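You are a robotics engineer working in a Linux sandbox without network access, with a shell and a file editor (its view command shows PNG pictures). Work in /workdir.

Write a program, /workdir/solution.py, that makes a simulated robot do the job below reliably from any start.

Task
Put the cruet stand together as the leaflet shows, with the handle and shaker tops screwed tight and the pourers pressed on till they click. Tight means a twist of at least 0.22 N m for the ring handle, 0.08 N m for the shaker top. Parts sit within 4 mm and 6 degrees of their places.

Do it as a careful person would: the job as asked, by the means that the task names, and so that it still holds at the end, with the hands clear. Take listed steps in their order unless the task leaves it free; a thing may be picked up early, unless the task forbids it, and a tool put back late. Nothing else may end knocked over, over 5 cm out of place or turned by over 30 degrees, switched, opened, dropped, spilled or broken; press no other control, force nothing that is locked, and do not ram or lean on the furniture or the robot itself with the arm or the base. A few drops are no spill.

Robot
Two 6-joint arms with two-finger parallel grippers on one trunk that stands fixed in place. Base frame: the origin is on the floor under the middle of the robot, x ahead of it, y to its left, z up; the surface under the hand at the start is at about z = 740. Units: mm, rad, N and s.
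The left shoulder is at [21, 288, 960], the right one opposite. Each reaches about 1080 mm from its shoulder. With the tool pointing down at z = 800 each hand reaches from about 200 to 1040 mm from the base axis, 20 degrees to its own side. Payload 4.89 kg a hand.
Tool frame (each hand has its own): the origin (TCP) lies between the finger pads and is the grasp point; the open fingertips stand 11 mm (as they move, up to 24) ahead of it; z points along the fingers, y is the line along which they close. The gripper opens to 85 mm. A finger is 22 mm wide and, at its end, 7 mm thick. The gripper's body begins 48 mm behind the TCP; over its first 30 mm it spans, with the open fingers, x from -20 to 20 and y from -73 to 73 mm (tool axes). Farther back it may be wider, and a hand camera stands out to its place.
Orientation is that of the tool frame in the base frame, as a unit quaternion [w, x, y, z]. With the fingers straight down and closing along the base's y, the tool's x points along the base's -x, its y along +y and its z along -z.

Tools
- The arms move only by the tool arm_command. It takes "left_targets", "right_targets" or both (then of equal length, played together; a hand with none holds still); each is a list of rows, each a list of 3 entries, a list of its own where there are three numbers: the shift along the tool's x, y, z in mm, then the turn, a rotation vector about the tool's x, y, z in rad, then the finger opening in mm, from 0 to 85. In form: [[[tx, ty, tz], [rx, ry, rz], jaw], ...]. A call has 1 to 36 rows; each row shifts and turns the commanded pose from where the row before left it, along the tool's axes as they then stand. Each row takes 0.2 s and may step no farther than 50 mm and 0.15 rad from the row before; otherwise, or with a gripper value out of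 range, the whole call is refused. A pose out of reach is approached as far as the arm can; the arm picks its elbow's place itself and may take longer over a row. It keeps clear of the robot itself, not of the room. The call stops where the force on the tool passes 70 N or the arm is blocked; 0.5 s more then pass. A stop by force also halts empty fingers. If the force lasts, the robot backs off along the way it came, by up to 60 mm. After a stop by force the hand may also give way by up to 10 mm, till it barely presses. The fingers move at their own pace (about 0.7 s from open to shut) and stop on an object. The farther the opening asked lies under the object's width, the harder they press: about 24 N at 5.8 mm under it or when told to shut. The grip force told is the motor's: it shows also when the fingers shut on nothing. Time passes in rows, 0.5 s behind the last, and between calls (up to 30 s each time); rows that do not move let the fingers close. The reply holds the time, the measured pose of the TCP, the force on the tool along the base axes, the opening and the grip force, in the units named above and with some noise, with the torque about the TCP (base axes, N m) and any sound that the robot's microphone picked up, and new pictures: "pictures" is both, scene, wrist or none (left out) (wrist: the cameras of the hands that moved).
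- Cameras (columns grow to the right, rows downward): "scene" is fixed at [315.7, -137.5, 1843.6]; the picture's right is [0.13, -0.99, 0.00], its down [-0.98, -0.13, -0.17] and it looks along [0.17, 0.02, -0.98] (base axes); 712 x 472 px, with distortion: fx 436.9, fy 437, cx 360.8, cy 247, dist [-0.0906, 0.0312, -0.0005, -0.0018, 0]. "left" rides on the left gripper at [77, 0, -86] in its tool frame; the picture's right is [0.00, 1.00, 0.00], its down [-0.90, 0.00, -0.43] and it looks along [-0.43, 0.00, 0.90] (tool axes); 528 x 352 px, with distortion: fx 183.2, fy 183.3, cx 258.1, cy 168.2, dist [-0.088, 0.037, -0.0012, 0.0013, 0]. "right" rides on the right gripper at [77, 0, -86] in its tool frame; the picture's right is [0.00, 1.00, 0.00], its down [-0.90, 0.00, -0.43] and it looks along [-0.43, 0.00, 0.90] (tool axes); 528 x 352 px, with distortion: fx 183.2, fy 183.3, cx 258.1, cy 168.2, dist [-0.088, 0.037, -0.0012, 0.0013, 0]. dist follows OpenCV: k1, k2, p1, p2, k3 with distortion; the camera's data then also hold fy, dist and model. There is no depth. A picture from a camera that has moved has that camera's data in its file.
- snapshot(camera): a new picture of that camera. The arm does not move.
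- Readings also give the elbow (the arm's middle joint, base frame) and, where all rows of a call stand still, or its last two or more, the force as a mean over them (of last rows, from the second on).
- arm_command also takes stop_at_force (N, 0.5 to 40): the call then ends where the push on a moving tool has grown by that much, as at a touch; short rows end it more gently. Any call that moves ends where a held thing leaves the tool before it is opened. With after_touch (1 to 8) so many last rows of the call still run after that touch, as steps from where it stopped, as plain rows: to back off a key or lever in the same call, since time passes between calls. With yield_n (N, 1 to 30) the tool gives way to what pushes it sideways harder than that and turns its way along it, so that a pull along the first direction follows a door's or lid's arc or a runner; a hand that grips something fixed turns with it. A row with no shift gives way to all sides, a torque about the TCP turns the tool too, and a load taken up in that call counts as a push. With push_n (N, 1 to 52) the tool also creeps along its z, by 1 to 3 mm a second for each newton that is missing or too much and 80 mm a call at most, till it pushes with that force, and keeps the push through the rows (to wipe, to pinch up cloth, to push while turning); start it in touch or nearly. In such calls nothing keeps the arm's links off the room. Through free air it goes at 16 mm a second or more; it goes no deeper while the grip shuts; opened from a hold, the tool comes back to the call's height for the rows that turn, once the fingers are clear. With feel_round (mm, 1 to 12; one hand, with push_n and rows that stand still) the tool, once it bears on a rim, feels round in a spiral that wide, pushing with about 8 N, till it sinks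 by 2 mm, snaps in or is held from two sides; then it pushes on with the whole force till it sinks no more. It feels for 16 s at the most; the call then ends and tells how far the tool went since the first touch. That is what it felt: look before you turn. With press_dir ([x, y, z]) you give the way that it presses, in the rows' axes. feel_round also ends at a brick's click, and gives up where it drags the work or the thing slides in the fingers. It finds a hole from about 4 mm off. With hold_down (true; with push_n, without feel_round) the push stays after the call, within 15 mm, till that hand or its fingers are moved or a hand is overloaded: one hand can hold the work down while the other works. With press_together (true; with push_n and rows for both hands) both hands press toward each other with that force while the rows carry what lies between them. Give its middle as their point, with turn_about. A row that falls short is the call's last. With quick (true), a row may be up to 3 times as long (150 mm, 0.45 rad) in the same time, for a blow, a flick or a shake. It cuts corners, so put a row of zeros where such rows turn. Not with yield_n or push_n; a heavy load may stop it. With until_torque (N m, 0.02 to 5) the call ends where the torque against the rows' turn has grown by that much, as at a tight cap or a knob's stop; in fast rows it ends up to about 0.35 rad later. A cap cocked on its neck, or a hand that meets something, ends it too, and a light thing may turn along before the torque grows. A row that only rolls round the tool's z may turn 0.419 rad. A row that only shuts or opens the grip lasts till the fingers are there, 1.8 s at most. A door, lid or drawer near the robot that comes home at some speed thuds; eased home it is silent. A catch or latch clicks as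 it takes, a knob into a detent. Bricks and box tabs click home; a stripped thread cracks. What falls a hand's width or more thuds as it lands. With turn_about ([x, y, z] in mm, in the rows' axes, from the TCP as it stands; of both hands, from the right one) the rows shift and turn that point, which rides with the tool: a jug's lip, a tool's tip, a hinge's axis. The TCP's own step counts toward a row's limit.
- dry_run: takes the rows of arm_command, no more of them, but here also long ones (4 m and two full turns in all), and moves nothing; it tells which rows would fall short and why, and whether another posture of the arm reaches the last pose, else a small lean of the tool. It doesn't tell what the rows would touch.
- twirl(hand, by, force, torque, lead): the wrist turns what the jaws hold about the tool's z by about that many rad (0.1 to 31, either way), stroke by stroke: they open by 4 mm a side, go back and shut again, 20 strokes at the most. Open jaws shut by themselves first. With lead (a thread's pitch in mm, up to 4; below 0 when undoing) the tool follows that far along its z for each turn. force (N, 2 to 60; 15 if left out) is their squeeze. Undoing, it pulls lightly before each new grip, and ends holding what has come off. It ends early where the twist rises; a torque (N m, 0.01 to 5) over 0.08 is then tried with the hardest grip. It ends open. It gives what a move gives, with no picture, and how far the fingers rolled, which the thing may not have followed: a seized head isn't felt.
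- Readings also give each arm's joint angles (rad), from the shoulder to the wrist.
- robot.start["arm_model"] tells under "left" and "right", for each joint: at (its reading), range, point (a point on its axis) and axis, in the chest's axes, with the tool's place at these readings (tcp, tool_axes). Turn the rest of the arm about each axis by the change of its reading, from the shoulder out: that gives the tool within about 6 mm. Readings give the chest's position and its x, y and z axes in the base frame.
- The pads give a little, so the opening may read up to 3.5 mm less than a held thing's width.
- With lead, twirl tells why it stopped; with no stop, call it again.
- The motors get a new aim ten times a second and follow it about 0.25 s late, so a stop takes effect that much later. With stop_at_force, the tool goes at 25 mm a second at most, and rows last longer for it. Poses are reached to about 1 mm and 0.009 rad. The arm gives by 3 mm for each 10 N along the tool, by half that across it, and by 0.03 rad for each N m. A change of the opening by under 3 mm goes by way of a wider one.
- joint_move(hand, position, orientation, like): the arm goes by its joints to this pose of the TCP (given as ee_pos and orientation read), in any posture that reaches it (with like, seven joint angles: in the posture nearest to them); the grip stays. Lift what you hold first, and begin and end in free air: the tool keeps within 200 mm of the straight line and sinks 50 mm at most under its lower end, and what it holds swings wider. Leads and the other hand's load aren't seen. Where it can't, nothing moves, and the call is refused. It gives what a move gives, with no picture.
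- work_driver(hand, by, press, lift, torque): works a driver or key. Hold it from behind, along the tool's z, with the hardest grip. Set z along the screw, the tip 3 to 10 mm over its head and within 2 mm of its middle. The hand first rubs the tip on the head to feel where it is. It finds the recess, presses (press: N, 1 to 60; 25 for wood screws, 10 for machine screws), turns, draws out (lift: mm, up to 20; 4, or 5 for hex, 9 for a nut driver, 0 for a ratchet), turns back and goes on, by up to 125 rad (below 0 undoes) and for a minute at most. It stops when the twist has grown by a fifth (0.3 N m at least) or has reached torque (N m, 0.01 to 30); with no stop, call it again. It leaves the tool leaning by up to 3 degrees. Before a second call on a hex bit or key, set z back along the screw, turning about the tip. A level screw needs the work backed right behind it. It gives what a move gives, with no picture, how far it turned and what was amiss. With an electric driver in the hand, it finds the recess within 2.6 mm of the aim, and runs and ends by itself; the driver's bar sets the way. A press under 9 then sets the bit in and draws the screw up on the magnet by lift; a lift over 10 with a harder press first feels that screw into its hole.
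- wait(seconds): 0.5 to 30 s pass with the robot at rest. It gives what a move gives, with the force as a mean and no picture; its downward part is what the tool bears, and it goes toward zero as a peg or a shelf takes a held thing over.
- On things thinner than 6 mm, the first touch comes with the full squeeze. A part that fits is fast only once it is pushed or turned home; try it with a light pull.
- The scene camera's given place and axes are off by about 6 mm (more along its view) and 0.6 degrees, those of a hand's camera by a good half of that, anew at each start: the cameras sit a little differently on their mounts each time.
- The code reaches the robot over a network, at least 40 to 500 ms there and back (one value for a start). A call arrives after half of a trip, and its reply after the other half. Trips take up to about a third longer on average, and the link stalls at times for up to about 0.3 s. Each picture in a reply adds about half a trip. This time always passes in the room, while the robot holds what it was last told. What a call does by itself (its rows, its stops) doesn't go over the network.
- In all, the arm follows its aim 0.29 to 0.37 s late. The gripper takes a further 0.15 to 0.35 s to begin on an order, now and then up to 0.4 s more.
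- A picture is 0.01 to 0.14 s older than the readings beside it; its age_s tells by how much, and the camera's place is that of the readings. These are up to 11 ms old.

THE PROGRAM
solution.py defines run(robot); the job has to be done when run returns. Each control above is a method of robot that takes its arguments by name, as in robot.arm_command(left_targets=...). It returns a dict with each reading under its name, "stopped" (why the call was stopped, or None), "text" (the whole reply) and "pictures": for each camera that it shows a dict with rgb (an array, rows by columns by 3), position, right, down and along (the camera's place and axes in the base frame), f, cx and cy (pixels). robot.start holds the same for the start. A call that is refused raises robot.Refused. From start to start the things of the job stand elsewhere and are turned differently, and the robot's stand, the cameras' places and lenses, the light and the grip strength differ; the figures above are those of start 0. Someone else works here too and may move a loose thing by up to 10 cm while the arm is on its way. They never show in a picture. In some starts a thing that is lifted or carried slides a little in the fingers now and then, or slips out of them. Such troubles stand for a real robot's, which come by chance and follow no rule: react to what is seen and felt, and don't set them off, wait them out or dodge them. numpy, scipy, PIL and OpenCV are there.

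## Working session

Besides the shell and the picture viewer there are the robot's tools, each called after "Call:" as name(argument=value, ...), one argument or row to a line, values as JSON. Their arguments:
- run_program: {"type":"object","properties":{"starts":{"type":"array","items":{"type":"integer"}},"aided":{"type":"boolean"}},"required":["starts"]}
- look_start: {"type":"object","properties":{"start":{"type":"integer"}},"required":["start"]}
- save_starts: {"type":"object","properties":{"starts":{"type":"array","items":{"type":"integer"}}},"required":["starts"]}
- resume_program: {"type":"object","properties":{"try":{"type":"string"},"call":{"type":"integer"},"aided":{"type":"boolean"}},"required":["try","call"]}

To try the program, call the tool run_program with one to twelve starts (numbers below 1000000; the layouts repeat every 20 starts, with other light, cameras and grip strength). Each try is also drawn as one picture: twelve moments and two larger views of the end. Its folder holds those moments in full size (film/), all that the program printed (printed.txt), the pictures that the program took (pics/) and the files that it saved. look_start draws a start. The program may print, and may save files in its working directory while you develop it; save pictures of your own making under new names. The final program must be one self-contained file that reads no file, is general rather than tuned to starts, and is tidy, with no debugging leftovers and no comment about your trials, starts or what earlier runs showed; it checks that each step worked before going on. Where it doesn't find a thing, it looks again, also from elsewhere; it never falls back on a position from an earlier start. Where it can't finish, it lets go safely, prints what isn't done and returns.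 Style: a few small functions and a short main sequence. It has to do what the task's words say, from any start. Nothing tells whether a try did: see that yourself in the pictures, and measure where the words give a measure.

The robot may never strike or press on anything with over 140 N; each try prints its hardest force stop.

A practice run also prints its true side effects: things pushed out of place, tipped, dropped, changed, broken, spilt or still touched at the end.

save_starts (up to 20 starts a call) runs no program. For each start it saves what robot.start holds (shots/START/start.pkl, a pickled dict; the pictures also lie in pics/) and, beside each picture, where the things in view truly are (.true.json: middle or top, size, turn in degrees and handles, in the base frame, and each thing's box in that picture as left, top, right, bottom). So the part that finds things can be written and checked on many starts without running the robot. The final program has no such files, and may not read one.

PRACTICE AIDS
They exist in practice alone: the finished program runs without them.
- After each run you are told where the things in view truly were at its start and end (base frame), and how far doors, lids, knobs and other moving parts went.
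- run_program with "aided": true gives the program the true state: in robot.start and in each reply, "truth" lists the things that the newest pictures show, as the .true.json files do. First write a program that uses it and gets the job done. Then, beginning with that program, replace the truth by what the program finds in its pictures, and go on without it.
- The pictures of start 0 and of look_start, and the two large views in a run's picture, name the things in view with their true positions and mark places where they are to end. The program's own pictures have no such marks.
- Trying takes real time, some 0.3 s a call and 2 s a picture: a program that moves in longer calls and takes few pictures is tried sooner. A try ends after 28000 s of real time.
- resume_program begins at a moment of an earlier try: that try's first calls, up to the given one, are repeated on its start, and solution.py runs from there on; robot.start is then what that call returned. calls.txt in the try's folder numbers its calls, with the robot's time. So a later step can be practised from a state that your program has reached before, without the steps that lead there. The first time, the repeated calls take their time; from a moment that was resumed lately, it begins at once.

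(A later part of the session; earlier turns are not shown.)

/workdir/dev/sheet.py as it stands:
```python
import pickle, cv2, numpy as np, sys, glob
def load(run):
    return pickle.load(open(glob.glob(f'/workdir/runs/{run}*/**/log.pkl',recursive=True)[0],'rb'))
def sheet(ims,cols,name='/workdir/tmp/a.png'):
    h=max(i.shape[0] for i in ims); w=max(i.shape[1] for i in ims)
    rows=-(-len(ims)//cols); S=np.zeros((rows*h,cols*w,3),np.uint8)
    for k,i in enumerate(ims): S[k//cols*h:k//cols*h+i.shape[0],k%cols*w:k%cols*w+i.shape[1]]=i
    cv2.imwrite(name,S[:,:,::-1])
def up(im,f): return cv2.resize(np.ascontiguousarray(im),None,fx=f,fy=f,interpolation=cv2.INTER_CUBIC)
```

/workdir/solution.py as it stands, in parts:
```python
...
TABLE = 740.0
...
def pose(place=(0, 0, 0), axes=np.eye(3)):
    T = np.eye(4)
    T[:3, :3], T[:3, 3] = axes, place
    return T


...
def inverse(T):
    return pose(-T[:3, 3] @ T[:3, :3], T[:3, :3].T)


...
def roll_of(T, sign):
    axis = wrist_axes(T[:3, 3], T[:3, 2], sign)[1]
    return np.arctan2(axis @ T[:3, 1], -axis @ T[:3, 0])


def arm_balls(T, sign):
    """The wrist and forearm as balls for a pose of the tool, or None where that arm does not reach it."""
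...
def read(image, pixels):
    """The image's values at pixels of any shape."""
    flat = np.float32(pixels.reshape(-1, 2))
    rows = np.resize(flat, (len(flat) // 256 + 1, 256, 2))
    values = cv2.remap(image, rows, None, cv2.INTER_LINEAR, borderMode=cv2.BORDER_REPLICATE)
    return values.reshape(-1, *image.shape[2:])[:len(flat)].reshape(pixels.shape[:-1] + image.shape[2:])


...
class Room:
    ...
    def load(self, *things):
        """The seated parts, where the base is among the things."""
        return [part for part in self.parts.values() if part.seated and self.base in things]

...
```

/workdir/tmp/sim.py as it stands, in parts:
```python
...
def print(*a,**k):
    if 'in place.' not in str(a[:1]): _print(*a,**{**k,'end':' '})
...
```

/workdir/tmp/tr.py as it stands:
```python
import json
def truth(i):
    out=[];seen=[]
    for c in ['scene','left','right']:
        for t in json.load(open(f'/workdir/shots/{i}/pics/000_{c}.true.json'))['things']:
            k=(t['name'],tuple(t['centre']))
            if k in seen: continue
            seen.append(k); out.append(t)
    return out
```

```bash
cd /workdir; ls runs/035_start414 | head -20; cat runs/035_start414/printed.txt; sed -n 575,625p runs/035_start414/calls.txt | cut -c1-260; ls runs/035_start414/pics | tail -40
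```

```text
calls.txt
film
film.png
pics
printed.txt
solution.py
The left coaster is in place.
Standing the right coaster on a free spot.
The right coaster is in place.
The gallery is in place.
The stem is in place.
The ring handle is in place.
Trouble: the left hand was stopped: stopped in row 7 (left hand): the held thing left the tool; the commanded pose is now the measured one.
Standing the pot on a free spot.
The pot is in place.
The liner is in place.
The lid is in place.
The salt shaker is in place.
The pepper shaker is in place.
The salt top is in place.
The pepper top is in place.
The green cruet is in place.
The red cruet is in place.
Standing the green pourer on a free spot.
Trouble: the right hand was stopped: stopped in row 12 (right hand): the arm was blocked (forearm on something outside); the commanded pose is now the measured one.
Trouble: the right hand was stopped: stopped in row 12 (right hand): the arm was blocked (forearm on something outside); the commanded pose is now the measured one.
Trouble: the right hand was stopped: stopped in row 10 (right hand): the arm was blocked (forearm on something outside); the commanded pose is now the measured one.
Trouble: the right hand was stopped: stopped in row 11 (right hand): the arm was blocked (forearm on something outside); the commanded pose is now the measured one.
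Trouble: the right hand was stopped: stopped in row 11 (right hand): the arm was blocked (forearm on something outside); the commanded pose is now the measured one.
Trouble: the right hand was stopped: stopped in row 11 (right hand): the arm was blocked (forearm on something outside); the commanded pose is now the measured one.
Trouble: the right hand was stopped: stopped in row 11 (right hand): the arm was blocked (forearm on something outside); the commanded pose is now the measured one.
Giving up: the right hand was stopped: stopped in row 11 (right hand): the arm was blocked (forearm on something outside); the commanded pose is now the measured one. Not done: green pourer, red pourer
575 1592.0 s arm_command
576 1593.0 s arm_command
577 1599.4 s arm_command
578 1600.5 s arm_command
579 1607.9 s arm_command
580 1609.0 s arm_command
581 1614.9 s arm_command
582 1616.0 s arm_command
583 1618.0 s arm_command
584 1622.7 s arm_command
585 1623.7 s arm_command
586 1625.0 s arm_command
587 1626.0 s arm_command
588 1628.9 s arm_command
589 1630.8 s arm_command
590 1632.4 s arm_command
591 1640.6 s arm_command
592 1641.7 s arm_command
593 1642.7 s arm_command
594 1645.0 s arm_command
595 1646.1 s arm_command
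596 1647.4 s arm_command
597 1651.2 s arm_command
598 1652.3 s arm_command
599 1654.1 s arm_command
600 1657.0 s arm_command
601 1658.1 s arm_command
602 1660.3 s arm_command
603 1661.3 s arm_command
604 1662.6 s arm_command
605 1665.8 s arm_command
606 1667.0 s arm_command
607 1668.8 s arm_command
608 1671.7 s arm_command
609 1672.7 s arm_command
610 1675.0 s arm_command
611 1676.0 s arm_command
612 1677.4 s arm_command
613 1680.0 s arm_command
614 1681.0 s arm_command
615 1682.9 s arm_command
616 1685.8 s arm_command
617 1686.8 s arm_command
618 1689.2 s arm_command
619 1690.2 s arm_command
620 1691.5 s arm_command
621 1694.4 s arm_command
622 1695.4 s arm_command
623 1697.3 s arm_command
624 1700.2 s arm_command
625 1701.2 s arm_command
639_right.json
639_right.png
641_right.json
641_right.png
644_right.json
644_right.png
647_right.json
647_right.png
655_right.json
655_right.png
657_right.json
657_right.png
663_right.json
663_right.png
665_right.json
665_right.png
671_right.json
671_right.png
673_right.json
673_right.png
679_right.json
679_right.png
681_right.json
681_right.png
688_right.json
688_right.png
690_right.json
690_right.png
696_right.json
696_right.png
698_right.json
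698_right.png
704_right.json
704_right.png
706_right.json
706_right.png
712_right.json
712_right.png
714_right.json
714_right.png
```

```bash
cd /workdir; cat dev/ex13.py; echo ------; cat dev/dbg.py; echo -----; cat mk.sh; echo ----; cat tmp/pc.py; echo ---; cat src/20_shapes.py
```

```text
def run(robot):
    for s in ('left', 'right'):
        robot.start['pictures'].setdefault(s, dict(position=[0, 0, 0], right=X, down=Y, along=Z))
    hand = Hand(robot, 'left'); hand.jaw = hand.opening
    def state(tag):
        r = robot.arm_command(left_targets=[[STILL, STILL, hand.jaw]] * 2, pictures='wrist'); hand.take(r)
        ts = {t['name']: t for t in r['truth']}; h = ts.get('ring handle'); b = ts.get('marble cruet base')
        head = np.degrees(np.arctan2(hand.T[1, 0], hand.T[0, 0]))
        print(tag, 'z %.1f head %.1f' % (hand.T[2, 3], head), 'o', hand.opening, 'Fz', hand.force[2], 'Mz', hand.moment[2], '|', h and (h['centre'][2], h['yaw'], h['tilt']), hand.heard); hand.heard = ''
        return h, head
    def back():
        r = hand.twist(-0.6, 0.05, until_torque=0.1); state('back %s' % r)
    def lift(d):
        r = hand.move(shifted(hand.T, Z * d), step=1, stop_at_force=5); state('lift %s' % r)
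    h, head = state('start')
    hand.twist((head - 107) * DEG, 0.14); hand.set_jaw(0); state('closed')
    lift(4); hand.twist(-10 * DEG, 0.14); state('turned'); lift(-6); back()
    hand.twist(8 * DEG, 0.14); state('cw'); lift(4); 
    if hand.T[2, 3] > 933: lift(-6)
    back()
    hand.twist(25 * DEG, 0.14); state('cw'); lift(4)
    if hand.T[2, 3] > 933: lift(-6)
    back()
    lift(2.5); hand.twist(15 * DEG, 0.14); state('turned'); lift(-5); back()
    lift(4); hand.twist(15 * DEG, 0.14); state('turned'); lift(-6); back()
    flat = grip_at(pose(Z * 30), 6, 0, 6)
    for stroke in range(16):
        tight = hand.twist(2.0 - hand.roll, 0.14, until_torque=0.12, **({} if stroke else {"push_n": 4}))
        if tight:
            hand.set_jaw(0); print(twist_reaches(hand, 0.29)); state('tight'); hand.set_jaw(30); state('open'); break
        hand.set_jaw(58); hand.twist(-np.pi, 0.3); hand.set_jaw(8)
------


# ---- development only: trace to debug.txt and keep the room's state at each step
import builtins as _bi, time as _tm
DUMP = {'states': {}, 'fits': []}
_dbg = open('debug.txt', 'w')
def _n(): return len(REC.log) - 1
def note(*a):
    _bi.print('[%d %.0fs]' % (_n(), REC.log[-1][2].get('time', 0)), *a, file=_dbg); _dbg.flush()
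def print(*a):
    note(*a)
    if 'dev time cap' in str(a[0]): raise KeyboardInterrupt('dev time cap')
    if 'is in place' not in str(a[0]): _bi.print('[%d]' % _n(), *a)
def _f(v, d=1): return np.round(np.array(v, float), d).tolist()
def _all(room): return (room.base, *room.boards, *room.parts.values())
def _state(room):
    return dict(T=[None if t.T is None else t.T.tolist() for t in _all(room)], seated=[p.seated for p in room.parts.values()],
                hands=[(h.mount.tolist(), np.array(h.gain).tolist(), h.jaw) for h in room.hands], area=room.area.tolist(),
                leaflet=(room.leaflet.T.tolist(), float(room.leaflet.shape.half[0] * 2)),
                active=room.active.side, measured=room.measured_by and room.measured_by.side)
def _load(room, st):
    for t, T in zip(_all(room), st['T']): t.T = None if T is None else np.array(T)
    for p, s in zip(room.parts.values(), st['seated']): p.seated, p.tight = s, s and p.name != st['at']
    for h, (m, g, j) in zip(room.hands, st['hands']): h.mount, h.gain, h.jaw = np.array(m), np.array(g), j
    side = {h.side: h for h in room.hands}
    room.active, room.measured_by = side[st['active']], side.get(st['measured'])
    room.walls = [Thing("trunk", Shape(Slab((380, 380, 1600), 150)), T=np.eye(4))]
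    g = globals(); a, b = g['find_leaflet'], g['find_table']
    g['find_leaflet'] = lambda v, p: np.array(st['leaflet'][0])
    g['find_table'] = lambda v: np.array(st['area']); room.find = lambda *a: True
    room.map_out([], None); del room.find
    g['find_leaflet'], g['find_table'] = a, b
def _truth(thing):
    for _, _, r in REC.log[::-1][:12]:
        ts = [t for t in r.get('truth') or [] if 'centre' in t] if not isinstance(r.get('truth'), dict) else r['truth'].get('things', [])
        ts = [t for t in ts if length(np.array(t['centre']) - thing.middle) < 12]
        if ts:
            t = min(ts, key=lambda t: length(np.array(t['centre']) - thing.middle))
            return 'err %s tilt %s' % (_f(thing.middle - t['centre']), t['tilt'])
    return ''
def _wrap(owner, name, before=None, after=None):
    old = owner[name] if isinstance(owner, dict) else getattr(owner, name)
    def new(*a, **k):
        if before: before(*a, **k)
        t0 = _tm.process_time(); r = old(*a, **k)
        if after: after(r, *a, **k)
        if _tm.process_time() - t0 > 20 and name not in ('bring', 'fasten', 'survey'): note(name, 'cpu %.0f' % (_tm.process_time() - t0))
        return r
    owner.__setitem__(name, new) if isinstance(owner, dict) else setattr(owner, name, new)
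_G = globals()
_T0 = _tm.time()
def _snap(room, part):
    if _tm.time() - _T0 > 5000: raise Trouble('dev time cap')
    DUMP['states'][_n()] = dict(_state(room), at=part.name); note('--', part.name, 'seated' * part.seated)
_wrap(_G, 'bring', _snap); _wrap(_G, 'fasten', _snap)
def _plan(room, part, p):
    note('pick', part.name, _f(part.middle), 'lean %.0f' % (lean_of(part.T) / DEG), p.hand.side, 'tilt %.0f w%d/%d' % (np.degrees(np.arccos(min(1, -p.hold[2, 2]))), p.grip.width, p.opening))
_wrap(_G, 'pick_up', _plan, lambda r, room, part, p: note('  picked', r, 'opening', p.hand.opening))
def _conf(r, room, thing, views):
    note('  confirm', thing.name, r, _f(thing.middle), 'lean %.1f' % (lean_of(thing.T) / DEG), 'merit', [_f(merit(thing, thing.T, [v], room.things(thing)), 2) for v in views], _truth(thing))
    DUMP['fits'].append((_n(), thing.name, thing.T))
_wrap(Room, 'confirm', None, _conf)
_wrap(Room, 'find', None, lambda r, room, wanted, *a: note('  find', r, [(t.name, None if t.T is None else (_f(t.middle, 0), round(lean_of(t.T) / DEG))) for t in wanted]))
def _ms(r, room, hand, fresh=()):
    for p in fresh: note('  stand', p.name, 'off', _f(apply(inverse(room.base.T), p.T[:3, 3]) - p.place), 'amiss' * (p in r), _truth(p))
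_wrap(Room, 'measure_stand', None, _ms)
_wrap(_G, 'lower', None, lambda r, hand, seat: note('  lowered', _f((hand.T - tool_at(hand, seat, hand.part.thread))[:3, 3]), 'F', _f(hand.force)))
def _held(tag):
    def f(*a):
        hand = a[-2]; t = Thing(hand.part.name, hand.part.shape, T=hand.T @ inverse(hand.plan.hold))
        DUMP['fits'].append((_n(), tag + ' ' + t.name, t.T))
        if tag == 'before' or not np.allclose(t.T, DUMP['fits'][-2][2]): note('  ' + tag, _truth(t), 'lean %.1f' % (lean_of(t.T) / DEG))
    return f
_wrap(_G, 'check_hold', _held('before'), _held('held'))
_wrap(_G, 'twist_reaches', None, lambda r, hand, t: note('  twist', r, _f(hand.moment, 2)))
_wrap(_G, 'press_and_turn', None, lambda r, *a: note('  press_and_turn', r, [x[2][a[1].side + '_moment'][2] for x in REC.log[-10:-2]]))
_wrap(_G, 'free_rolls', None, lambda r, *a: note('  rolls', _f(r)))
if 'STATE' in _G:
    Room.survey = lambda room: _load(room, STATE)
    _hi = Hand.__init__
    def _init(s, robot, side):
        robot.start['pictures'].setdefault(side, dict(position=[0, 0, 0], right=X, down=Y, along=Z)); _hi(s, robot, side)
    Hand.__init__ = _init
-----
#!/bin/bash
# mk.sh file...: solution.py from the sources plus dev files
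cat src/*.py "$@" dev/rec.py > solution.py; python3 -m py_compile solution.py
----
import sys,glob,json,cv2,numpy as np
sys.path.insert(0,'/workdir/dev'); from sheet import sheet
def pic(run,n):
    f=glob.glob(f'/workdir/runs/{run}/pics/{n:03d}_*.png')[0]; return cv2.imread(f)[:,:,::-1], json.load(open(f[:-3]+'json'))
def proj(j,p):
    d=np.array(p,float)-j['position']; x,y,z=d@j['right'],d@j['down'],d@j['along']; x/=z;y/=z; r=x*x+y*y; g=1+r*(j['dist'][0]+j['dist'][1]*r)
    return np.array([x*g*j['f']+j['cx'],y*g*j['fy']+j['cy']]),np.linalg.norm(d)/j['f']
def cr(run,n,p,r=45,size=300):
    im,j=pic(run,n)
    if p is None: uv,ps=np.array([j['cx'],j['cy']+50]),0.7
    else: uv,ps=proj(j,p)
    f=size/2/(r/ps); A=np.array([[f,0,size/2-f*uv[0]],[0,f,size/2-f*uv[1]]])
    o=cv2.warpAffine(np.ascontiguousarray(im),A,(size,size),flags=cv2.INTER_CUBIC); cv2.putText(o,f'{run[-3:]}:{n}',(3,14),0,.45,(255,255,0),1); return o
---
# --------------------------------------------------------------------------------------------- shapes

class Lathe:
    """A solid of revolution, given by its section as (radius, height) corners, counter-clockwise."""
    CELL = 0.25

    def __init__(self, section, place=(0, 0, 0), axes=np.eye(3)):
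        self.T = pose(place, axes)
        a = np.array(section, float)
        side = np.roll(a, -1, 0) - a
        normal = unit(side[:, ::-1] * [1, -1])
        real = a[:, 0] + a[:, 0] + side[:, 0] > 0
        self.low, self.high = np.array([0, a[:, 1].min() - 8]), a.max(0) + 8
        cells = np.stack(np.meshgrid(*map(np.arange, self.low, self.high + 1, [self.CELL] * 2), indexing="ij"), -1)
        to = cells[:, :, None] - a[real]
        along = np.clip((to * side[real]).sum(-1) / length(side[real]) ** 2, 0, 1)
        inside = cv2.fillPoly(np.zeros(cells.shape[:2], np.uint8),
                              [np.int32((a - self.low)[:, ::-1] / self.CELL)], 1)
        self.field = length(to - along[..., None] * side[real]).min(-1) * (1 - 2.0 * inside)
        self.flanks = np.array([[*(a[i] + side[i] * (k + 0.5) / n), *normal[i]] for i in np.flatnonzero(real)
                                for n in [int(length(side[i]) / 3) + 1] for k in range(n) if abs(normal[i, 0]) > 0.05])
        corners = []
        for (r, z), before, after in zip(a, np.roll(normal, 1, 0), normal):
            t = np.linspace(0, 2 * np.pi, max(14, int(r * 1.8)), endpoint=False) + z
            out = np.c_[np.cos(t), np.sin(t), 0 * t]
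            if r > 0:
                corners.append([out * r + Z * z, np.cross(Z, out)] + [out * n[0] + Z * n[1] for n in (before, after)])
        self.corners = [np.concatenate(c) for c in zip(*corners)]

    def distance(self, points):
        r, z = np.sqrt(points[..., 0] ** 2 + points[..., 1] ** 2), points[..., 2]
        near_r, near_z = np.minimum(r, self.high[0]), np.minimum(np.maximum(z, self.low[1]), self.high[1])
        near = self.field[np.int32(near_r / self.CELL + 0.5), np.int32((near_z - self.low[1]) / self.CELL + 0.5)]
        beyond = np.sqrt((r - near_r) ** 2 + (z - near_z) ** 2)
        return np.where(beyond > 0, np.sqrt((near - 8) ** 2 + (beyond + 8) ** 2), near)

    def grazing(self, eye):
        """Points where the eye's rays graze the flanks, and the normals there."""
        r, z, nr, nz = self.flanks.T
        cosine = (r - nz * (eye[2] - z) / nr) / max(np.hypot(*eye[:2]), 1e-6)
        r, z, nr, nz, cosine = (np.tile(v[abs(cosine) < 0.98], 2) for v in (r, z, nr, nz, cosine))
        t = np.arctan2(eye[1], eye[0]) + np.arccos(cosine) * np.repeat([1, -1], len(r) // 2)
        return np.c_[r * np.cos(t), r * np.sin(t), z], np.c_[nr * np.cos(t), nr * np.sin(t), nz]


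class Slab:
    """A plate with rounded corners, about the middle of its underside."""

    def __init__(self, size, rounding=0.5, place=(0, 0, 0), axes=np.eye(3)):
        self.T = pose(place, axes)
        self.core, self.rounding, self.height = np.array(size[:2]) / 2 - rounding, rounding, size[2]
        rim, out = [], []
        for quarter in range(4):
            t = (quarter + np.linspace(0, 1, int(rounding / 2) + 2)) * np.pi / 2
            a, b = (self.core * np.sign([np.cos(u), np.sin(u)]) for u in t.mean() + [0, np.pi / 2])
            n = int(length(b - a) / 4) + 2
            normals = np.c_[np.cos(t), np.sin(t)][list(range(1, len(t) - 1)) + [-1] * n]
            rim += list(np.vstack([np.tile(a, (len(t) - 2, 1)), np.linspace(a, b, n)]) + rounding * normals)
            out += list(normals)
        rim, out = np.pad(rim, ((0, 0), (0, 1))), np.pad(out, ((0, 0), (0, 1)))
        up = np.tile(Z, (len(rim), 1))
        self.corners = [np.vstack(pair) for pair in
                        ((rim, rim + Z * self.height), [np.cross(Z, out)] * 2, (-up, out), (out, up))]

    def distance(self, points):
        def box(a, b):
            return np.sqrt(np.maximum(a, 0) ** 2 + np.maximum(b, 0) ** 2) + np.minimum(np.maximum(a, b), 0)

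        side = box(abs(points[..., 0]) - self.core[0], abs(points[..., 1]) - self.core[1]) - self.rounding
        return box(side, abs(points[..., 2] - self.height / 2) - self.height / 2)

    def grazing(self, eye):
        return np.zeros((0, 3)), np.zeros((0, 3))


class Shape:
    """A union of solids, with the headings and leans (degrees) to try it in and how sharp its edges look."""

    def __init__(self, *solids, headings=(0,), falls=(), sharpness=0.6):
        self.solids, self.headings, self.falls, self.sharpness = solids, headings, falls, sharpness
        self.points = np.vstack([apply(s.T, s.corners[0]) for s in solids])
        self.middle = (self.points.min(0) + self.points.max(0)) / 2
        self.half = self.points.max(0) - self.middle
        self.reach = length(self.points - self.middle).max()
        self.height, self.girth = self.points[:, 2].max(), length(self.points[:, :2]).max()

    def distance(self, points):
        return np.min([s.distance(apply(inverse(s.T), points)) for s in self.solids], 0)

    def edges(self, eye):
        """Points on the edges that face the eye, and the outward direction across each edge as it is seen."""
        points, normals = [], []
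        for solid in self.solids:
            local = apply(inverse(solid.T), eye)
            p, tangent, before, after = solid.corners
            facing = np.array([((local - p) * n).sum(1) > 0 for n in (before, after)])
            sharp = (before * after).sum(1) < 0.7
            convex = (np.cross(before, after) * tangent).sum(1) < 0
            keep = np.where(facing[0] == facing[1], facing[0] & sharp, convex)
            across = unit(np.cross(tangent, local - p))
            across *= np.where((across * (before + after)).sum(1) < 0, -1, 1)[:, None]
            graze, normal = solid.grazing(local)
            points.append(apply(solid.T, np.vstack([p[keep], graze])))
            normals.append(np.vstack([across[keep], normal]) @ solid.T[:3, :3].T)
        return np.vstack(points), np.vstack(normals)


def tube(inner, outer, low, high, x=0.0, y=0.0):
    return Lathe([(inner, low), (outer, low), (outer, high), (inner, high)], (x, y, 0))


def torus(radius, thickness, place, axes=np.eye(3)):
    t = np.arange(10) * np.pi / 5
    return Lathe(np.c_[radius + thickness * np.cos(t), thickness * np.sin(t)], place, axes)


def cup(inner, outer, height):
    return Lathe([(0, 0), (outer, 0), (outer, height), (inner, height), (inner, 4), (0, 4)])


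def post(x, y, thick, thin, height):
    return Lathe([(0, DECK), (thick, DECK), (thick, SHELF), (thin, SHELF), (thin, height), (0, height)], (x, y, 0))


# The stand, in the frame of its base: x along it, y toward the back, z up from the table.
DECK, SHELF = 20.0, 48.0
BAR_Y, BACK_Y, POT_Y, SHAKER_Y = -3.3, 24.3, -29.8, -26.0
POST_X, CRUET_X, SHAKER_X = 94.0, 52.0, 66.0

BASE = Shape(Slab((205.5, 125, DECK - 0.8), 20), post(0, BACK_Y, 6.5, 2.9, 153),
             *[post(s * POST_X, BAR_Y, 5, 2.5, 56.5) for s in (-1, 1)],
             *[torus(28.8, 1.3, (s * CRUET_X, BACK_Y, DECK + 0.8)) for s in (-1, 1)],
             headings=range(0, 360, 10))
GALLERY = Shape(Slab((176, 4, 8), place=(0, BAR_Y, 0)), Slab((4, 19, 8), place=(0, BAR_Y + 11, 0)),
                tube(4.2, 8.5, 0, 10, 0, BACK_Y), tube(22.2, 25, 0, 8, 0, POT_Y),
                *[tube(*size, s * x, y) for s in (-1, 1) for size, x, y in (
                    ((3.7, 7, 0, 10), POST_X, BAR_Y), ((24.2, 27, 0, 8), CRUET_X, BACK_Y),
                    ((18.2, 21, 0, 8), SHAKER_X, SHAKER_Y))], headings=range(0, 360, 8), sharpness=0.53)
COASTER = Shape(tube(0, 26.5, 0, 9), falls=(15,), sharpness=0.53)
STEM = Shape(tube(3.7, 9, 0, 85), falls=(90,))
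HANDLE = Shape(Lathe([(0, 0), (12, 0), (12, 11), (10, 15), (6, 18), (0, 19)]),
               torus(19, 3, (0, 0, 34), turn(X * np.pi / 2)), headings=range(0, 180, 20), falls=(102,), sharpness=0.5)
POT = Shape(cup(17.5, 21, 54), falls=(22, 90, 180))
LINER = Shape(cup(13.5, 16.5, 64), falls=(22, 90, 180))
LID = Shape(Lathe([(0, 8), (17.3, 8), (17.3, 0), (21, 0), (21, 12), (14, 15), (5, 16.5), (7, 24.5), (4, 28), (0, 28)]),
            falls=(20, 100, 135))
SHAKER = Shape(Lathe([(0, 0), (17, 0), (17, 62), (14.2, 62), (14.2, 70), (11, 70), (11, 4), (0, 4)]),
               falls=(22, 90, 180))
TOP = Shape(Lathe([(0, 8), (14.8, 8), (14.8, 0), (17.5, 0), (17.5, 11), (13, 13.3), (7, 14.6), (0, 15)]),
            falls=(20, 90, 180), sharpness=0.5)
CRUET = Shape(Lathe([(0, 0), (23, 0), (23, 60), (22.3, 65), (20.5, 70), (18, 75), (14.8, 80), (12, 85), (12, 90),
                     (9, 90), (9, 102), (6.5, 102), (6.5, 80), (0, 80)]), falls=(22, 90))
POURER = Shape(Lathe([(0, 10), (9.8, 10), (9.8, 0), (13.5, 0), (13.5, 14), (4, 17), (2.5, 40), (0, 40)]),
               falls=(20, 90, 108))
BOARD = Shape(Slab((280, 230, MAT), 15), headings=range(0, 180, 5), sharpness=0.72)
# The leaflet's printed card, and the same with the space that its stand takes.
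CARD = Shape(Slab((420, 300, 1), 1, (0, 156, 0)))
LEAFLET = Shape(Slab((425, 314, 7), 1, (0, 153, -5)), Slab((396, 314, 120), 1, (0, 153, -120)))


@dataclass(eq=False)
class Thing:
    """Something in the room, with its pose once that is known and the places where a close look did not show it."""
    name: str
    shape: Shape
    colour: str = None
    T: np.ndarray = None
    refuted: tuple = ()

    @property
    def middle(self):
        return apply(self.T, self.shape.middle)

    @property
    def points(self):
        return apply(self.T, self.shape.points)

    @property
    def bounds(self):
        spread = abs(self.T[:3, :3]) @ self.shape.half
        return self.middle - spread, self.middle + spread

    def distance(self, points):
        return self.shape.distance(apply(inverse(self.T), points))


def laden(thing, load):
    """A thing and what stands on it, as one."""
    solids = list(thing.shape.solids)
    for other in load:
        for solid in map(copy, other.shape.solids):
            solid.T = inverse(thing.T) @ other.T @ solid.T
            solids.append(solid)
    return Thing(thing.name, Shape(*solids, headings=thing.shape.headings), thing.colour, thing.T) if load else thing


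def clearance(things, points, limit=60.0):
    """How far each point is from the things, up to a limit."""
    free = np.zeros(points.shape[:-1]) + limit
    x, y, z = np.moveaxis(points, -1, 0)
    for thing in things:
        low, high = thing.bounds
        near = (z < high[2] + free) & (x > low[0] - free) & (x < high[0] + free) & (y > low[1] - free) \
            & (y < high[1] + free) | (free < 0)
        if near.any():
            free[near] = np.minimum(free[near], thing.distance(points[near]))
    return free


# ---------------------------------------------------------------------------------- the hand and the arm

DOWN = np.diag([-1.0, 1.0, -1.0])


def tip_reach(opening):
    """How far the fingertips stand ahead of the tool's origin."""
    return np.interp(opening, [0, 18, 30, 44, 60, 85], [24.2, 24, 23.5, 22, 19, 11])


def beads(a, b, radius, widths=(0,)):
    """Rows of balls (x, y, z, radius) from a to b, side by side along x."""
    n = int(length(np.subtract(b, a)) / radius / 1.2) + 2
    return [[*(p + X * x), radius] for p in np.linspace(a, b, n) for x in widths]


@lru_cache(None)
def hand_balls(opening):
    """The gripper as balls in the tool frame, and the same for its camera and the box opposite that."""
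    y, tip = opening / 2, tip_reach(opening)
    knee = (0, np.interp(opening, [0, 85], [55, 63]), np.interp(opening, [0, 85], [-64, -87]))
    finger = np.array(
        beads((0, y + 3.5, tip - 3), (0, y + 3.5, tip - 36), 3.6, (-8, -2.7, 2.7, 8))
        + beads((0, y + 8, tip - 14), (0, y + 10, tip - 38), 4.5, (-3.5, 3.5))
        + beads((0, y + 7.5, tip - 45), (0, 13, -77), 6.5, (-13, 0, 13))
        + beads((0, y + 12, tip - 45), (0, y + 24, tip - 51), 7, (-7, 7))
        + beads((0, y + 24, tip - 51), knee, 7, (-7, 7)) + beads(knee, (0, 31, -83), 8, (-6, 6)))
    rim = [[28 * np.cos(t), 28 * np.sin(t), -110, 10.5] for t in np.arange(16) * np.pi / 8]
    palm = (beads((0, -14, -56), (0, 14, -56), 8, (-12, 0, 12)) + beads((0, -20, -72), (0, 20, -72), 14, (-7, 7))
            + beads((0, -26, -92), (0, 26, -92), 15, (-6, 6)) + rim + beads((0, 0, -135), (0, 0, -250), 40))
    box = beads((-43, -13, -88), (-43, 13, -88), 6.5, (-6.5, 6.5)) + beads((-43, -7, -104), (-43, 7, -104), 15)
    camera = [[83, 0, -100, 21]] + beads((68, 0, -108), (40, 0, -122), 8)
    return np.vstack([finger, finger * [1, -1, 1, 1], palm]), np.array(box + camera)
```

```bash
cd /workdir; cat > tmp/q1.py <<'E'
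import json,glob,pickle
exec(open('solution.py').read())
st=pickle.load(open(glob.glob('shots/14/start.pkl')[0],'rb'))
print(st.keys())
def cam(n):
    j=json.load(open(f'runs/035_start414/pics/{n:03d}_right.json')); return pose(j['position'],np.c_[j['right'],j['down'],j['along']])
p=st['pictures']['right']; w,*xyz=st['right_orientation']
T0=pose(st['right_ee_pos'],Rotation.from_quat([*xyz,w]).as_matrix())
mount=inverse(T0)@pose(p['position'],np.c_[p['right'],p['down'],p['along']])
np.set_printoptions(precision=2,suppress=True)
for n in (639,641,644,647,655,657,663,665,671,673,712,714):
    T=cam(n)@inverse(mount)
    b=arm_balls(T,-1)
    print(n,T[:3,3],'z',T[:3,2],'y',T[:3,1],'roll %.2f'%roll_of(T,-1),'low', None if b is None else (b[:,2]-b[:,3]-TABLE).round(0))
print(arm_balls(T,-1))
print(json.dumps(st['arm_model'],default=lambda a:np.array(a).tolist())[:3000])
E
python3 tmp/q1.py; cat runs/035_start414/pics/657_right.json
```

```text
dict_keys(['stopped', 'text', 'time', 'left_ee_pos', 'left_orientation', 'left_force', 'left_moment', 'left_opening', 'left_finger_force', 'left_joint angles', 'left_elbow', 'right_ee_pos', 'right_orientation', 'right_force', 'right_moment', 'right_opening', 'right_finger_force', 'right_joint angles', 'right_elbow', 'chest position', 'chest axes', 'pictures', 'arm_model'])
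639 [ 705.93 -248.81  830.5 ] z [-0.  0. -1.] y [-1.   -0.03  0.  ] roll -1.55 low [274. 275. 275. 275. 275. 314. 353. 393. 432. 472. 511.]
641 [ 699.67 -139.1   831.56] z [ 0.  0. -1.] y [1.   0.04 0.  ] roll 1.75 low [276. 275. 275. 275. 275. 312. 349. 386. 423. 460. 497.]
644 [ 704.39 -194.36  831.04] z [-0.01 -0.   -1.  ] y [-0.45  0.89  0.  ] roll -0.33 low [275. 275. 276. 276. 276. 314. 352. 390. 428. 466. 504.]
647 [ 704.6  -201.79  805.68] z [-0.03  0.72 -0.69] y [-1.   -0.04 -0.  ] roll -1.83 low [175. 184. 193. 193. 193. 241. 290. 338. 387. 435. 484.]
655 [454.08 228.28 853.86] z [ 0.24  0.83 -0.5 ] y [ 0.96 -0.28 -0.  ] roll 2.81 low [177. 136.  95.  95.  95. 154. 212. 271. 330. 389. 448.]
657 [455.28 230.52 789.97] z [ 0.25  0.83 -0.49] y [ 0.96 -0.29  0.  ] roll 2.82 low [112.  70.  29.  29.  29.  91. 152. 213. 275. 336. 398.]
663 [454.28 228.04 854.28] z [ 0.25  0.83 -0.5 ] y [ 0.96 -0.29  0.  ] roll 2.81 low [177. 136.  95.  95.  95. 154. 212. 271. 330. 389. 448.]
665 [454.22 229.96 789.19] z [ 0.24  0.84 -0.49] y [ 0.96 -0.28 -0.  ] roll 2.82 low [111.  69.  28.  28.  28.  90. 151. 213. 274. 336. 397.]
671 [454.79 229.02 853.85] z [ 0.24  0.83 -0.5 ] y [ 0.96 -0.28 -0.  ] roll 2.81 low [177. 136.  95.  95.  95. 154. 212. 271. 330. 389. 447.]
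673 [454.41 229.07 789.79] z [ 0.25  0.83 -0.49] y [ 0.96 -0.29  0.  ] roll 2.82 low None
712 [454.55 230.11 855.28] z [ 0.25  0.83 -0.5 ] y [ 0.96 -0.28  0.  ] roll 2.81 low [178. 137.  96.  96.  96. 155. 213. 272. 331. 389. 448.]
714 [455.62 228.53 787.29] z [ 0.25  0.83 -0.5 ] y [ 0.96 -0.28  0.  ] roll 2.81 low [110.  69.  28.  28.  28.  89. 151. 212. 274. 335. 397.]
[[ 395.95   27.45  907.96   58.  ]
 [ 373.83    9.39  866.92   58.  ]
 [ 351.71   -8.68  825.87   58.  ]
 [ 394.1   -60.57  825.87   58.  ]
 [ 436.49 -112.46  825.87   58.  ]
 [ 419.45 -126.37  887.39   58.  ]
 [ 402.41 -140.29  948.91   58.  ]
 [ 385.37 -154.21 1010.43   58.  ]
 [ 368.33 -168.13 1071.94   58.  ]
 [ 351.3  -182.05 1133.46   58.  ]
 [ 334.26 -195.96 1194.98   58.  ]]
{"left": {"at": [-0.29444, 0.19321, 0.0, 1.75458, 1.94779, 1.5708, -0.29444], "range": [[-2.96706, 2.96706], [-1.65806, 1.95477], [0.0, 0.0], [0.03491, 2.86234], [-1.15192, 4.76475], [-2.96706, 2.96706], [-3.05433, 3.05433]], "point": [[60.0, 420.0, 0.0], [100.1, 287.9, 0.0], [100.1, 287.9, 0.0], [140.1, 437.0, 417.1], [488.9, 542.8, 272.7], [525.8, 421.2, 272.7], [621.5, 450.3, 172.7]], "axis": [[0.0, 0.0, -1.0], [-0.2903, 0.9569, 0.0], [0.0, 0.0, 0.0], [-0.2903, 0.9569, 0.0], [0.2903, -0.9569, 0.0], [0.9569, 0.2903, -0.0001], [0.0001, 0.0001, 1.0]], "slides": [false, false, false, false, false, false, false], "tcp": [621.4, 450.3, 30.7], "tool_axes": [[-1.0, 0.0, 0.0001], [0.0, 1.0, -0.0001], [-0.0001, -0.0001, -1.0]]}, "right": {"at": [0.30369, 0.19967, 0.0, 1.73067, 1.93051, 1.5708, 0.30369], "range": [[-2.96706, 2.96706], [-1.65806, 1.95477], [0.0, 0.0], [0.03491, 2.86234], [-1.15192, 4.76475], [-2.96706, 2.96706], [-3.05433, 3.05433]], "point": [[60.0, -420.0, 0.0], [18.7, -288.3, 0.0], [18.7, -288.3, 0.0], [138.4, -388.1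, 416.6], [488.5, -278.4, 278.6], [450.5, -157.2, 278.6], [546.0, -127.3, 178.6]], "axis": [[0.0, 0.0, 1.0], [-0.2991, 0.9542, 0.0], [0.0, 0.0, 0.0], [-0.2991, 0.9542, 0.0], [0.2991, -0.9542, 0.0], [-0.9542, -0.2991, -0.0001], [0.0001, 0.0001, -1.0]], "slides": [false, false, false, false, false, false, false], "tcp": [546.0, -127.2, 36.6], "tool_axes": [[-1.0, 0.0, -0.0001], [0.0, 1.0, 0.0001], [0.0001, 0.0001, -1.0]]}}
{"position": [444.8, 195.0, 898.8], "right": [0.9583, -0.2858, 0.0008], "down": [-0.2342, -0.7869, -0.5709], "along": [0.1637, 0.5469, -0.821], "f": 183.2, "cx": 258.1, "cy": 168.2, "fy": 183.3, "dist": [-0.088, 0.037, -0.0012, 0.0013, 0], "model": "radial", "age_s": 0.022}
```

View /workdir/runs/035_start414/pics/657_right.png

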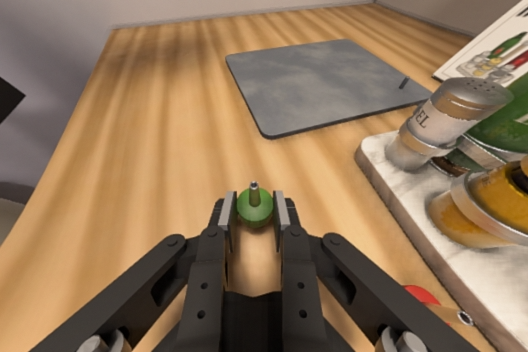

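```bash
cd /workdir; cat dev/tools.py; cat dev/ed.py; ls -d runs/03[34]_*; nproc; cat tmp/meas.py; head -30 tmp/end029.txt
```

```text
import sys, glob, pickle, json, time, os
sys.path.insert(0,'/workdir/dev'); sys.path.insert(0,'/workdir/tmp')
from sheet import sheet, up
from tr import truth
for _f in sorted(glob.glob('/workdir/src/*.py')): exec(compile(open(_f).read(),_f,'exec'))
np.set_printoptions(precision=2, suppress=True, linewidth=200)
def loadlog(run):
    L=pickle.load(open(glob.glob(f'/workdir/runs/{run}/log.pkl')[0],'rb'))
    return [x[2] if isinstance(x,tuple) else x for x in L]
def toolpose(r,s):
    q=r[s+'_orientation']; return pose(r[s+'_ee_pos'],Rotation.from_quat([*q[1:],q[0]]).as_matrix())
_a=np.arctan2(.4305,.9026)
NOM=pose([77,0,-86],np.array([[0,1,0],[-np.cos(_a),0,-np.sin(_a)],[-np.sin(_a),0,np.cos(_a)]]).T)
def logviews(run,mounts=None):
    V=[]
    for i,r in enumerate(loadlog(run)):
        if 'left_orientation' in r: last=r
        for s in ('left','right'):
            if s in r.get('pictures',{}):
                v=View(r['pictures'][s],toolpose(last,s),last[s+'_opening'],NOM if mounts is None else mounts[s]); v.side=s; v.i=i; V.append(v)
    return V
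X0={'left':[-1.299,3.571,1.893,-0.13,0.075,0.073],'right':[0.039,3.841,-4.305,0.095,0.002,-0.165]}
M0={s:NOM@pose(x[:3],turn(np.array(x[3:])*DEG)) for s,x in X0.items()}
def overlay(v,shape,T,others=(),size=300,pad=1.25,more=(),gamma=.75):
    c=apply(T,shape.middle); uv=v.project(c); r=max(12,shape.reach*pad/v.pixel_size(c)*1.1); f=size/2/r
    A=np.array([[f,0,size/2-f*uv[0]],[0,f,size/2-f*uv[1]]])
    im=cv2.warpAffine(np.ascontiguousarray(v.rgb),A,(size,size),flags=cv2.INTER_CUBIC); im=(255*(im/255.)**gamma).astype(np.uint8)
    for k,(sh,t) in enumerate([(shape,T),*more]):
        P,_=seen_edges(sh,t,v,others)
        for p in v.project(P)*f+A[:,2]: cv2.circle(im,(int(p[0]*16),int(p[1]*16)),14,[(255,0,255),(0,255,255)][k>0],-1,cv2.LINE_AA,4)
    return im
SH={'marble cruet base':BASE,'ring gallery':GALLERY,'wooden stem':STEM,'cork coaster':COASTER,'green oil cruet':CRUET,'red vinegar cruet':CRUET,'white salt shaker':SHAKER,'black pepper shaker':SHAKER,'yellow mustard pot':POT,'blue pot liner':LINER,'yellow pot lid':LID,'ring handle':HANDLE,'green pourer':POURER,'red pourer':POURER,'shaker top':TOP}
def truepose(t):
    sh=SH[t['name']]; R=turn(Z*t['yaw']*DEG)
    return pose(np.array(t['centre'])-R@sh.middle,R)
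def survey(n):
    C=pickle.load(open('/workdir/tmp/cal.pkl','rb'))[n]
    V=logviews(f'004_start{n}',{s:C[s][0] for s in C}); G={s:colour_gain([v for v in V if v.side==s]) for s in C}; out=[]
    for v in V: w=View(v.picture,v.tool,v.opening,C[v.side][0],G[v.side]); w.side=v.side; out.append(w)
    return out
def crop(v,c,r,size=260):
    c=np.array(c,float); uv=v.project(c); f=size/2/(r/v.pixel_size(c)); A=np.array([[f,0,size/2-f*uv[0]],[0,f,size/2-f*uv[1]]])
    return cv2.warpAffine(np.ascontiguousarray(v.rgb),A,(size,size),flags=cv2.INTER_CUBIC)[::-1,::-1]
def nearest(V,c,k):
    c=np.array(c,float); return sorted([v for v in V if v.shows(c[None])[0]],key=lambda v:length(v.eye-c))[:k]
def rawlog(run): return pickle.load(open(f'/workdir/runs/{run}/log.pkl','rb'))
def dump(run): return pickle.load(open(f'/workdir/runs/{run}/dump.pkl','rb'))
def calls(run,a,b,L=None):
    L=L or rawlog(run)
    for i in range(a,b+1):
        n,kw,r=L[i]; s='left' if 'left_targets' in kw else 'right'; rows=kw[s+'_targets']
        o={k:(np.round(v,1).tolist() if k=='press_dir' else v) for k,v in kw.items() if 'targets' not in k}
        print(i,s[0],len(rows),'j%.0f'%rows[-1][2],o or '',r[s+'_ee_pos'],'roll %.2f'%roll_of(toolpose(r,s),1 if s=='left' else -1),'F',r[s+'_force'],'M',r[s+'_moment'],'o',r[s+'_opening'],(r['stopped'] or '')[28:80].replace('the commanded pose',''),*[l for l in r['text'].splitlines() if 'heard' in l])
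def runview(run,i,L=None,D=None):
    L=L or rawlog(run); st=next(iter((D or dump(run))['states'].values())); r=L[i][2]
    s=[k for k in ('left','right') if k in r['pictures']][0]; m,g,_=st['hands'][s=='right']
    v=View(r['pictures'][s],toolpose(r,s),r[s+'_opening'],np.array(m),np.array(g)); v.truth=r.get('truth'); v.side=s; return v
def runsurvey(run,L=None,D=None):
    L=L or rawlog(run); D=D or dump(run); n=min(D['states']); return [runview(run,k,L,D) for k in range(1,n+1) if L[k][2]['pictures']]
def stateroom(run,call=None,L=None,D=None):
    L=L or rawlog(run); D=D or dump(run); st=D['states'][max(k for k in D['states'] if k<=call) if call else min(D['states'])]
    room=Room(type('F',(),dict(start=L[0][2]))()); room.leaflet.T=np.array(st['leaflet'][0]); room.area=np.array(st['area'])
    middle, size = room.area.mean(0), room.area[1] - room.area[0]
    room.walls=[Thing("trunk", Shape(Slab((380, 380, 1600), 150)), T=np.eye(4)),Thing("table", Shape(Slab((*size + 10, 40))), "wood", pose([*middle, TABLE - 40])),
                       Thing("wall", Shape(Slab((2000, 200, 2000))), T=pose([800, room.area[1, 1] + 108, 0])),Thing("wall", Shape(Slab((200, 2000, 2000))), T=pose([room.area[1, 0] + 108, 0, 0]))]
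    for t,T in zip((room.base,*room.boards,*room.parts.values()),st['T']): t.T=None if T is None else np.array(T)
    for p,s in zip(room.parts.values(),st['seated']): p.seated=s
    return room
def sub(f,a,b):
    s=open(f).read(); assert s.count(a)==1,(f,a,s.count(a)); open(f,'w').write(s.replace(a,b))
def cut(f,a,b,new):
    s=open(f).read(); i=s.index(a); j=s.index(b,i) if b else len(s); open(f,'w').write(s[:i]+new+s[j:])
runs/033_start400
runs/033_start401
runs/033_start402
runs/033_start403
runs/033_start404
runs/033_start405
runs/033_start406
runs/033_start407
runs/033_start408
runs/033_start409
runs/033_start410
runs/033_start411
runs/034_start12
runs/034_start13
runs/034_start14
runs/034_start15
runs/034_start16
runs/034_start17
runs/034_start18
runs/034_start19
2
import numpy as np,sys
P={'ga':[(0,-1.3+0,793)],'st':[(0,24.3,840)],'co':[(-52,24.3,764),(52,24.3,764)],'gc':[(-52,24.3,820)],'rc':[(52,24.3,820)],'sa':[(-66,-26,795)],'pe':[(66,-26,795)],'po':[(0,-29.8,787)],'li':[(0,-29.8,797)],'ld':[(0,-29.8,835)],'ha':[(0,24.3,911)],'gp':[(-52,24.3,881)],'rp':[(52,24.3,881)],'to':[(-66,-26,830),(66,-26,830)]}
P['ga']=[(0,(-54.8+51.3)/2,793)]
for line in open(sys.argv[1]):
    if not line.strip(): continue
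    name,rest=line.split(':'); items=[i.split() for i in rest.split(';')]
    bx,by,bh=map(float,items[0]); c,s=np.cos(np.radians(bh)),np.sin(np.radians(bh)); out=[];worst=0
    for it in items[1:]:
        k=it[0]; x,y,z=map(float,it[1:4]); l=np.array([c*(x-bx)+s*(y-by),-s*(x-bx)+c*(y-by),z])
        e=min(np.linalg.norm(l-p) for p in P[k]); worst=max(worst,e); out.append('%s %.1f'%(k,e))
        if len(it)>4: out[-1]+='/%+d°'%((float(it[4])-bh+90)%180-90)
    print(name,'worst %.1f |'%worst,' '.join(out))
400: 609 -6 -90; ga 608 -6 793 -90; st 634 -6 840; co 633 -59 764; gc 636 46 820; co 635 46 764; rc 634 -57 820; sa 583 60 795; pe 584 -71 795; po 579 -6 787; li 579 -6 797; ld 580 -7 835; ha 634 -6 911 90; gp 636 46 881; rp 634 -57 881; to 583 60 830
401: 656 113 167; ga 656 115 793 167; st 651 90 840; co 702 78 764; gc 700 77 820; co 600 102 764; rc 600 101 820; sa 727 123 795; pe 598 154 795; po 663 142 787; li 662 141 797; ld 663 142 835; ha 651 89 911 170; gp 700 77 881; rp 600 101 881; to 727 123 830
402: 586 50 -90; ga 585 50 793 -90; st 610 50 840; co 610 -2 764; gc 611 103 820; co 611 103 764; rc 611 -2 820; sa 560 116 795; pe 560 -16 795; po 556 50 787; li 556 50 797; ld 556 50 835; ha 611 50 911 -91; gp 611 103 881; rp 611 -2 881; to 560 116 830
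403: 426 183 165; ga 426 185 793 165; st 419 160 840; co 470 147 764; gc 469 145 820; co 370 174 764; rc 369 174 820; sa 496 192 795; pe 368 227 795; po 434 214 787; ld 434 212 835; ha 419 160 911 155; gp 469 145 881; rp 369 174 881; to 496 192 830; to 368 227 830
404: 625 5 -95; ga 623 5 793 -95; st 649 3 840; co 644 -49 764; gc 654 54 820; co 654 55 764; rc 645 -48 820; sa 605 73 795; pe 593 -60 795; po 596 7 787; li 595 7 797; ld 595 8 835; ha 650 3 911 -92; gp 654 54 881; rp 645 -48 881; to 593 -60 830
405: 571 108 14; ga 571 107 793 14; st 565 131 840; co 514 120 764; gc 514 119 820; co 615 145 764; rc 614 144 820; sa 513 68 795; pe 641 99 795; po 577 80 787; li 577 79 797; ld 578 80 835; ha 565 132 911 -164; gp 514 119 881; rp 614 144 881; to 513 68 830
406: 738 90 -178; ga 738 92 793 -178; st 740 65 840; co 791 68 764; gc 791 68 820; co 687 64 764; rc 687 63 820; sa 804 119 795; pe 671 114 795; po 738 120 787; ld 737 121 835; ha 739 66 911 -178; gp 791 68 881; rp 687 63 881; to 671 114 830; to 804 119 830
407: 569 91 -88; ga 566 91 793 -88; st 594 92 840; co 595 40 764; gc 590 144 820; co 592 144 764; rc 595 41 820; sa 541 156 795; pe 543 24 795; po 537 89 787; li 538 90 797; ld 539 90 835; ha 593 92 911 -79; gp 590 144 881; rp 595 41 881; to 541 156 830
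408: 638 9 -90; ga 636 9 793 -91; st 662 8 840; co 662 -43 764; gc 662 60 820; co 663 61 764; rc 661 -44 820; sa 613 75 795; pe 610 -57 795; po 608 9 787; li 608 9 797; ld 608 9 835; ha 663 9 911 -89; gp 662 60 881; rp 661 -44 881; to 610 -57 830
409: 504 -5 -86; ga 502 -5 793 -86; st 529 -4 840; co 525 48 764; gc 525 48 820; co 532 -55 764; rc 531 -56 820; sa 474 58 795; pe 482 -73 795; po 474 -7 787; li 474 -8 797; ld 474 -8 835; ha 529 -3 911 -88; gp 525 48 881; rp 531 -56 881; to 474 58 830
410: 736 150 -90; ga 735 151 793 -90; st 760 150 840; co 760 98 764; gc 761 203 820; co 761 202 764; rc 760 98 820; sa 710 216 795; pe 710 85 795; po 706 151 787; li 706 151 797; ld 706 152 835; ha 761 150 911 84; gp 761 203 881; rp 760 98 881; to 710 216 830
411: 596 143 -93; ga 594 143 793 -93; st 621 142 840; co 623 194 764; gc 623 193 820; co 618 90 764; rc 619 90 820; sa 573 211 795; pe 566 79 795; po 567 145 787; li 567 144 797; ld 567 145 835; ha 621 142 911 -94; gp 623 193 881; rp 619 90 881; to 566 79 830
```

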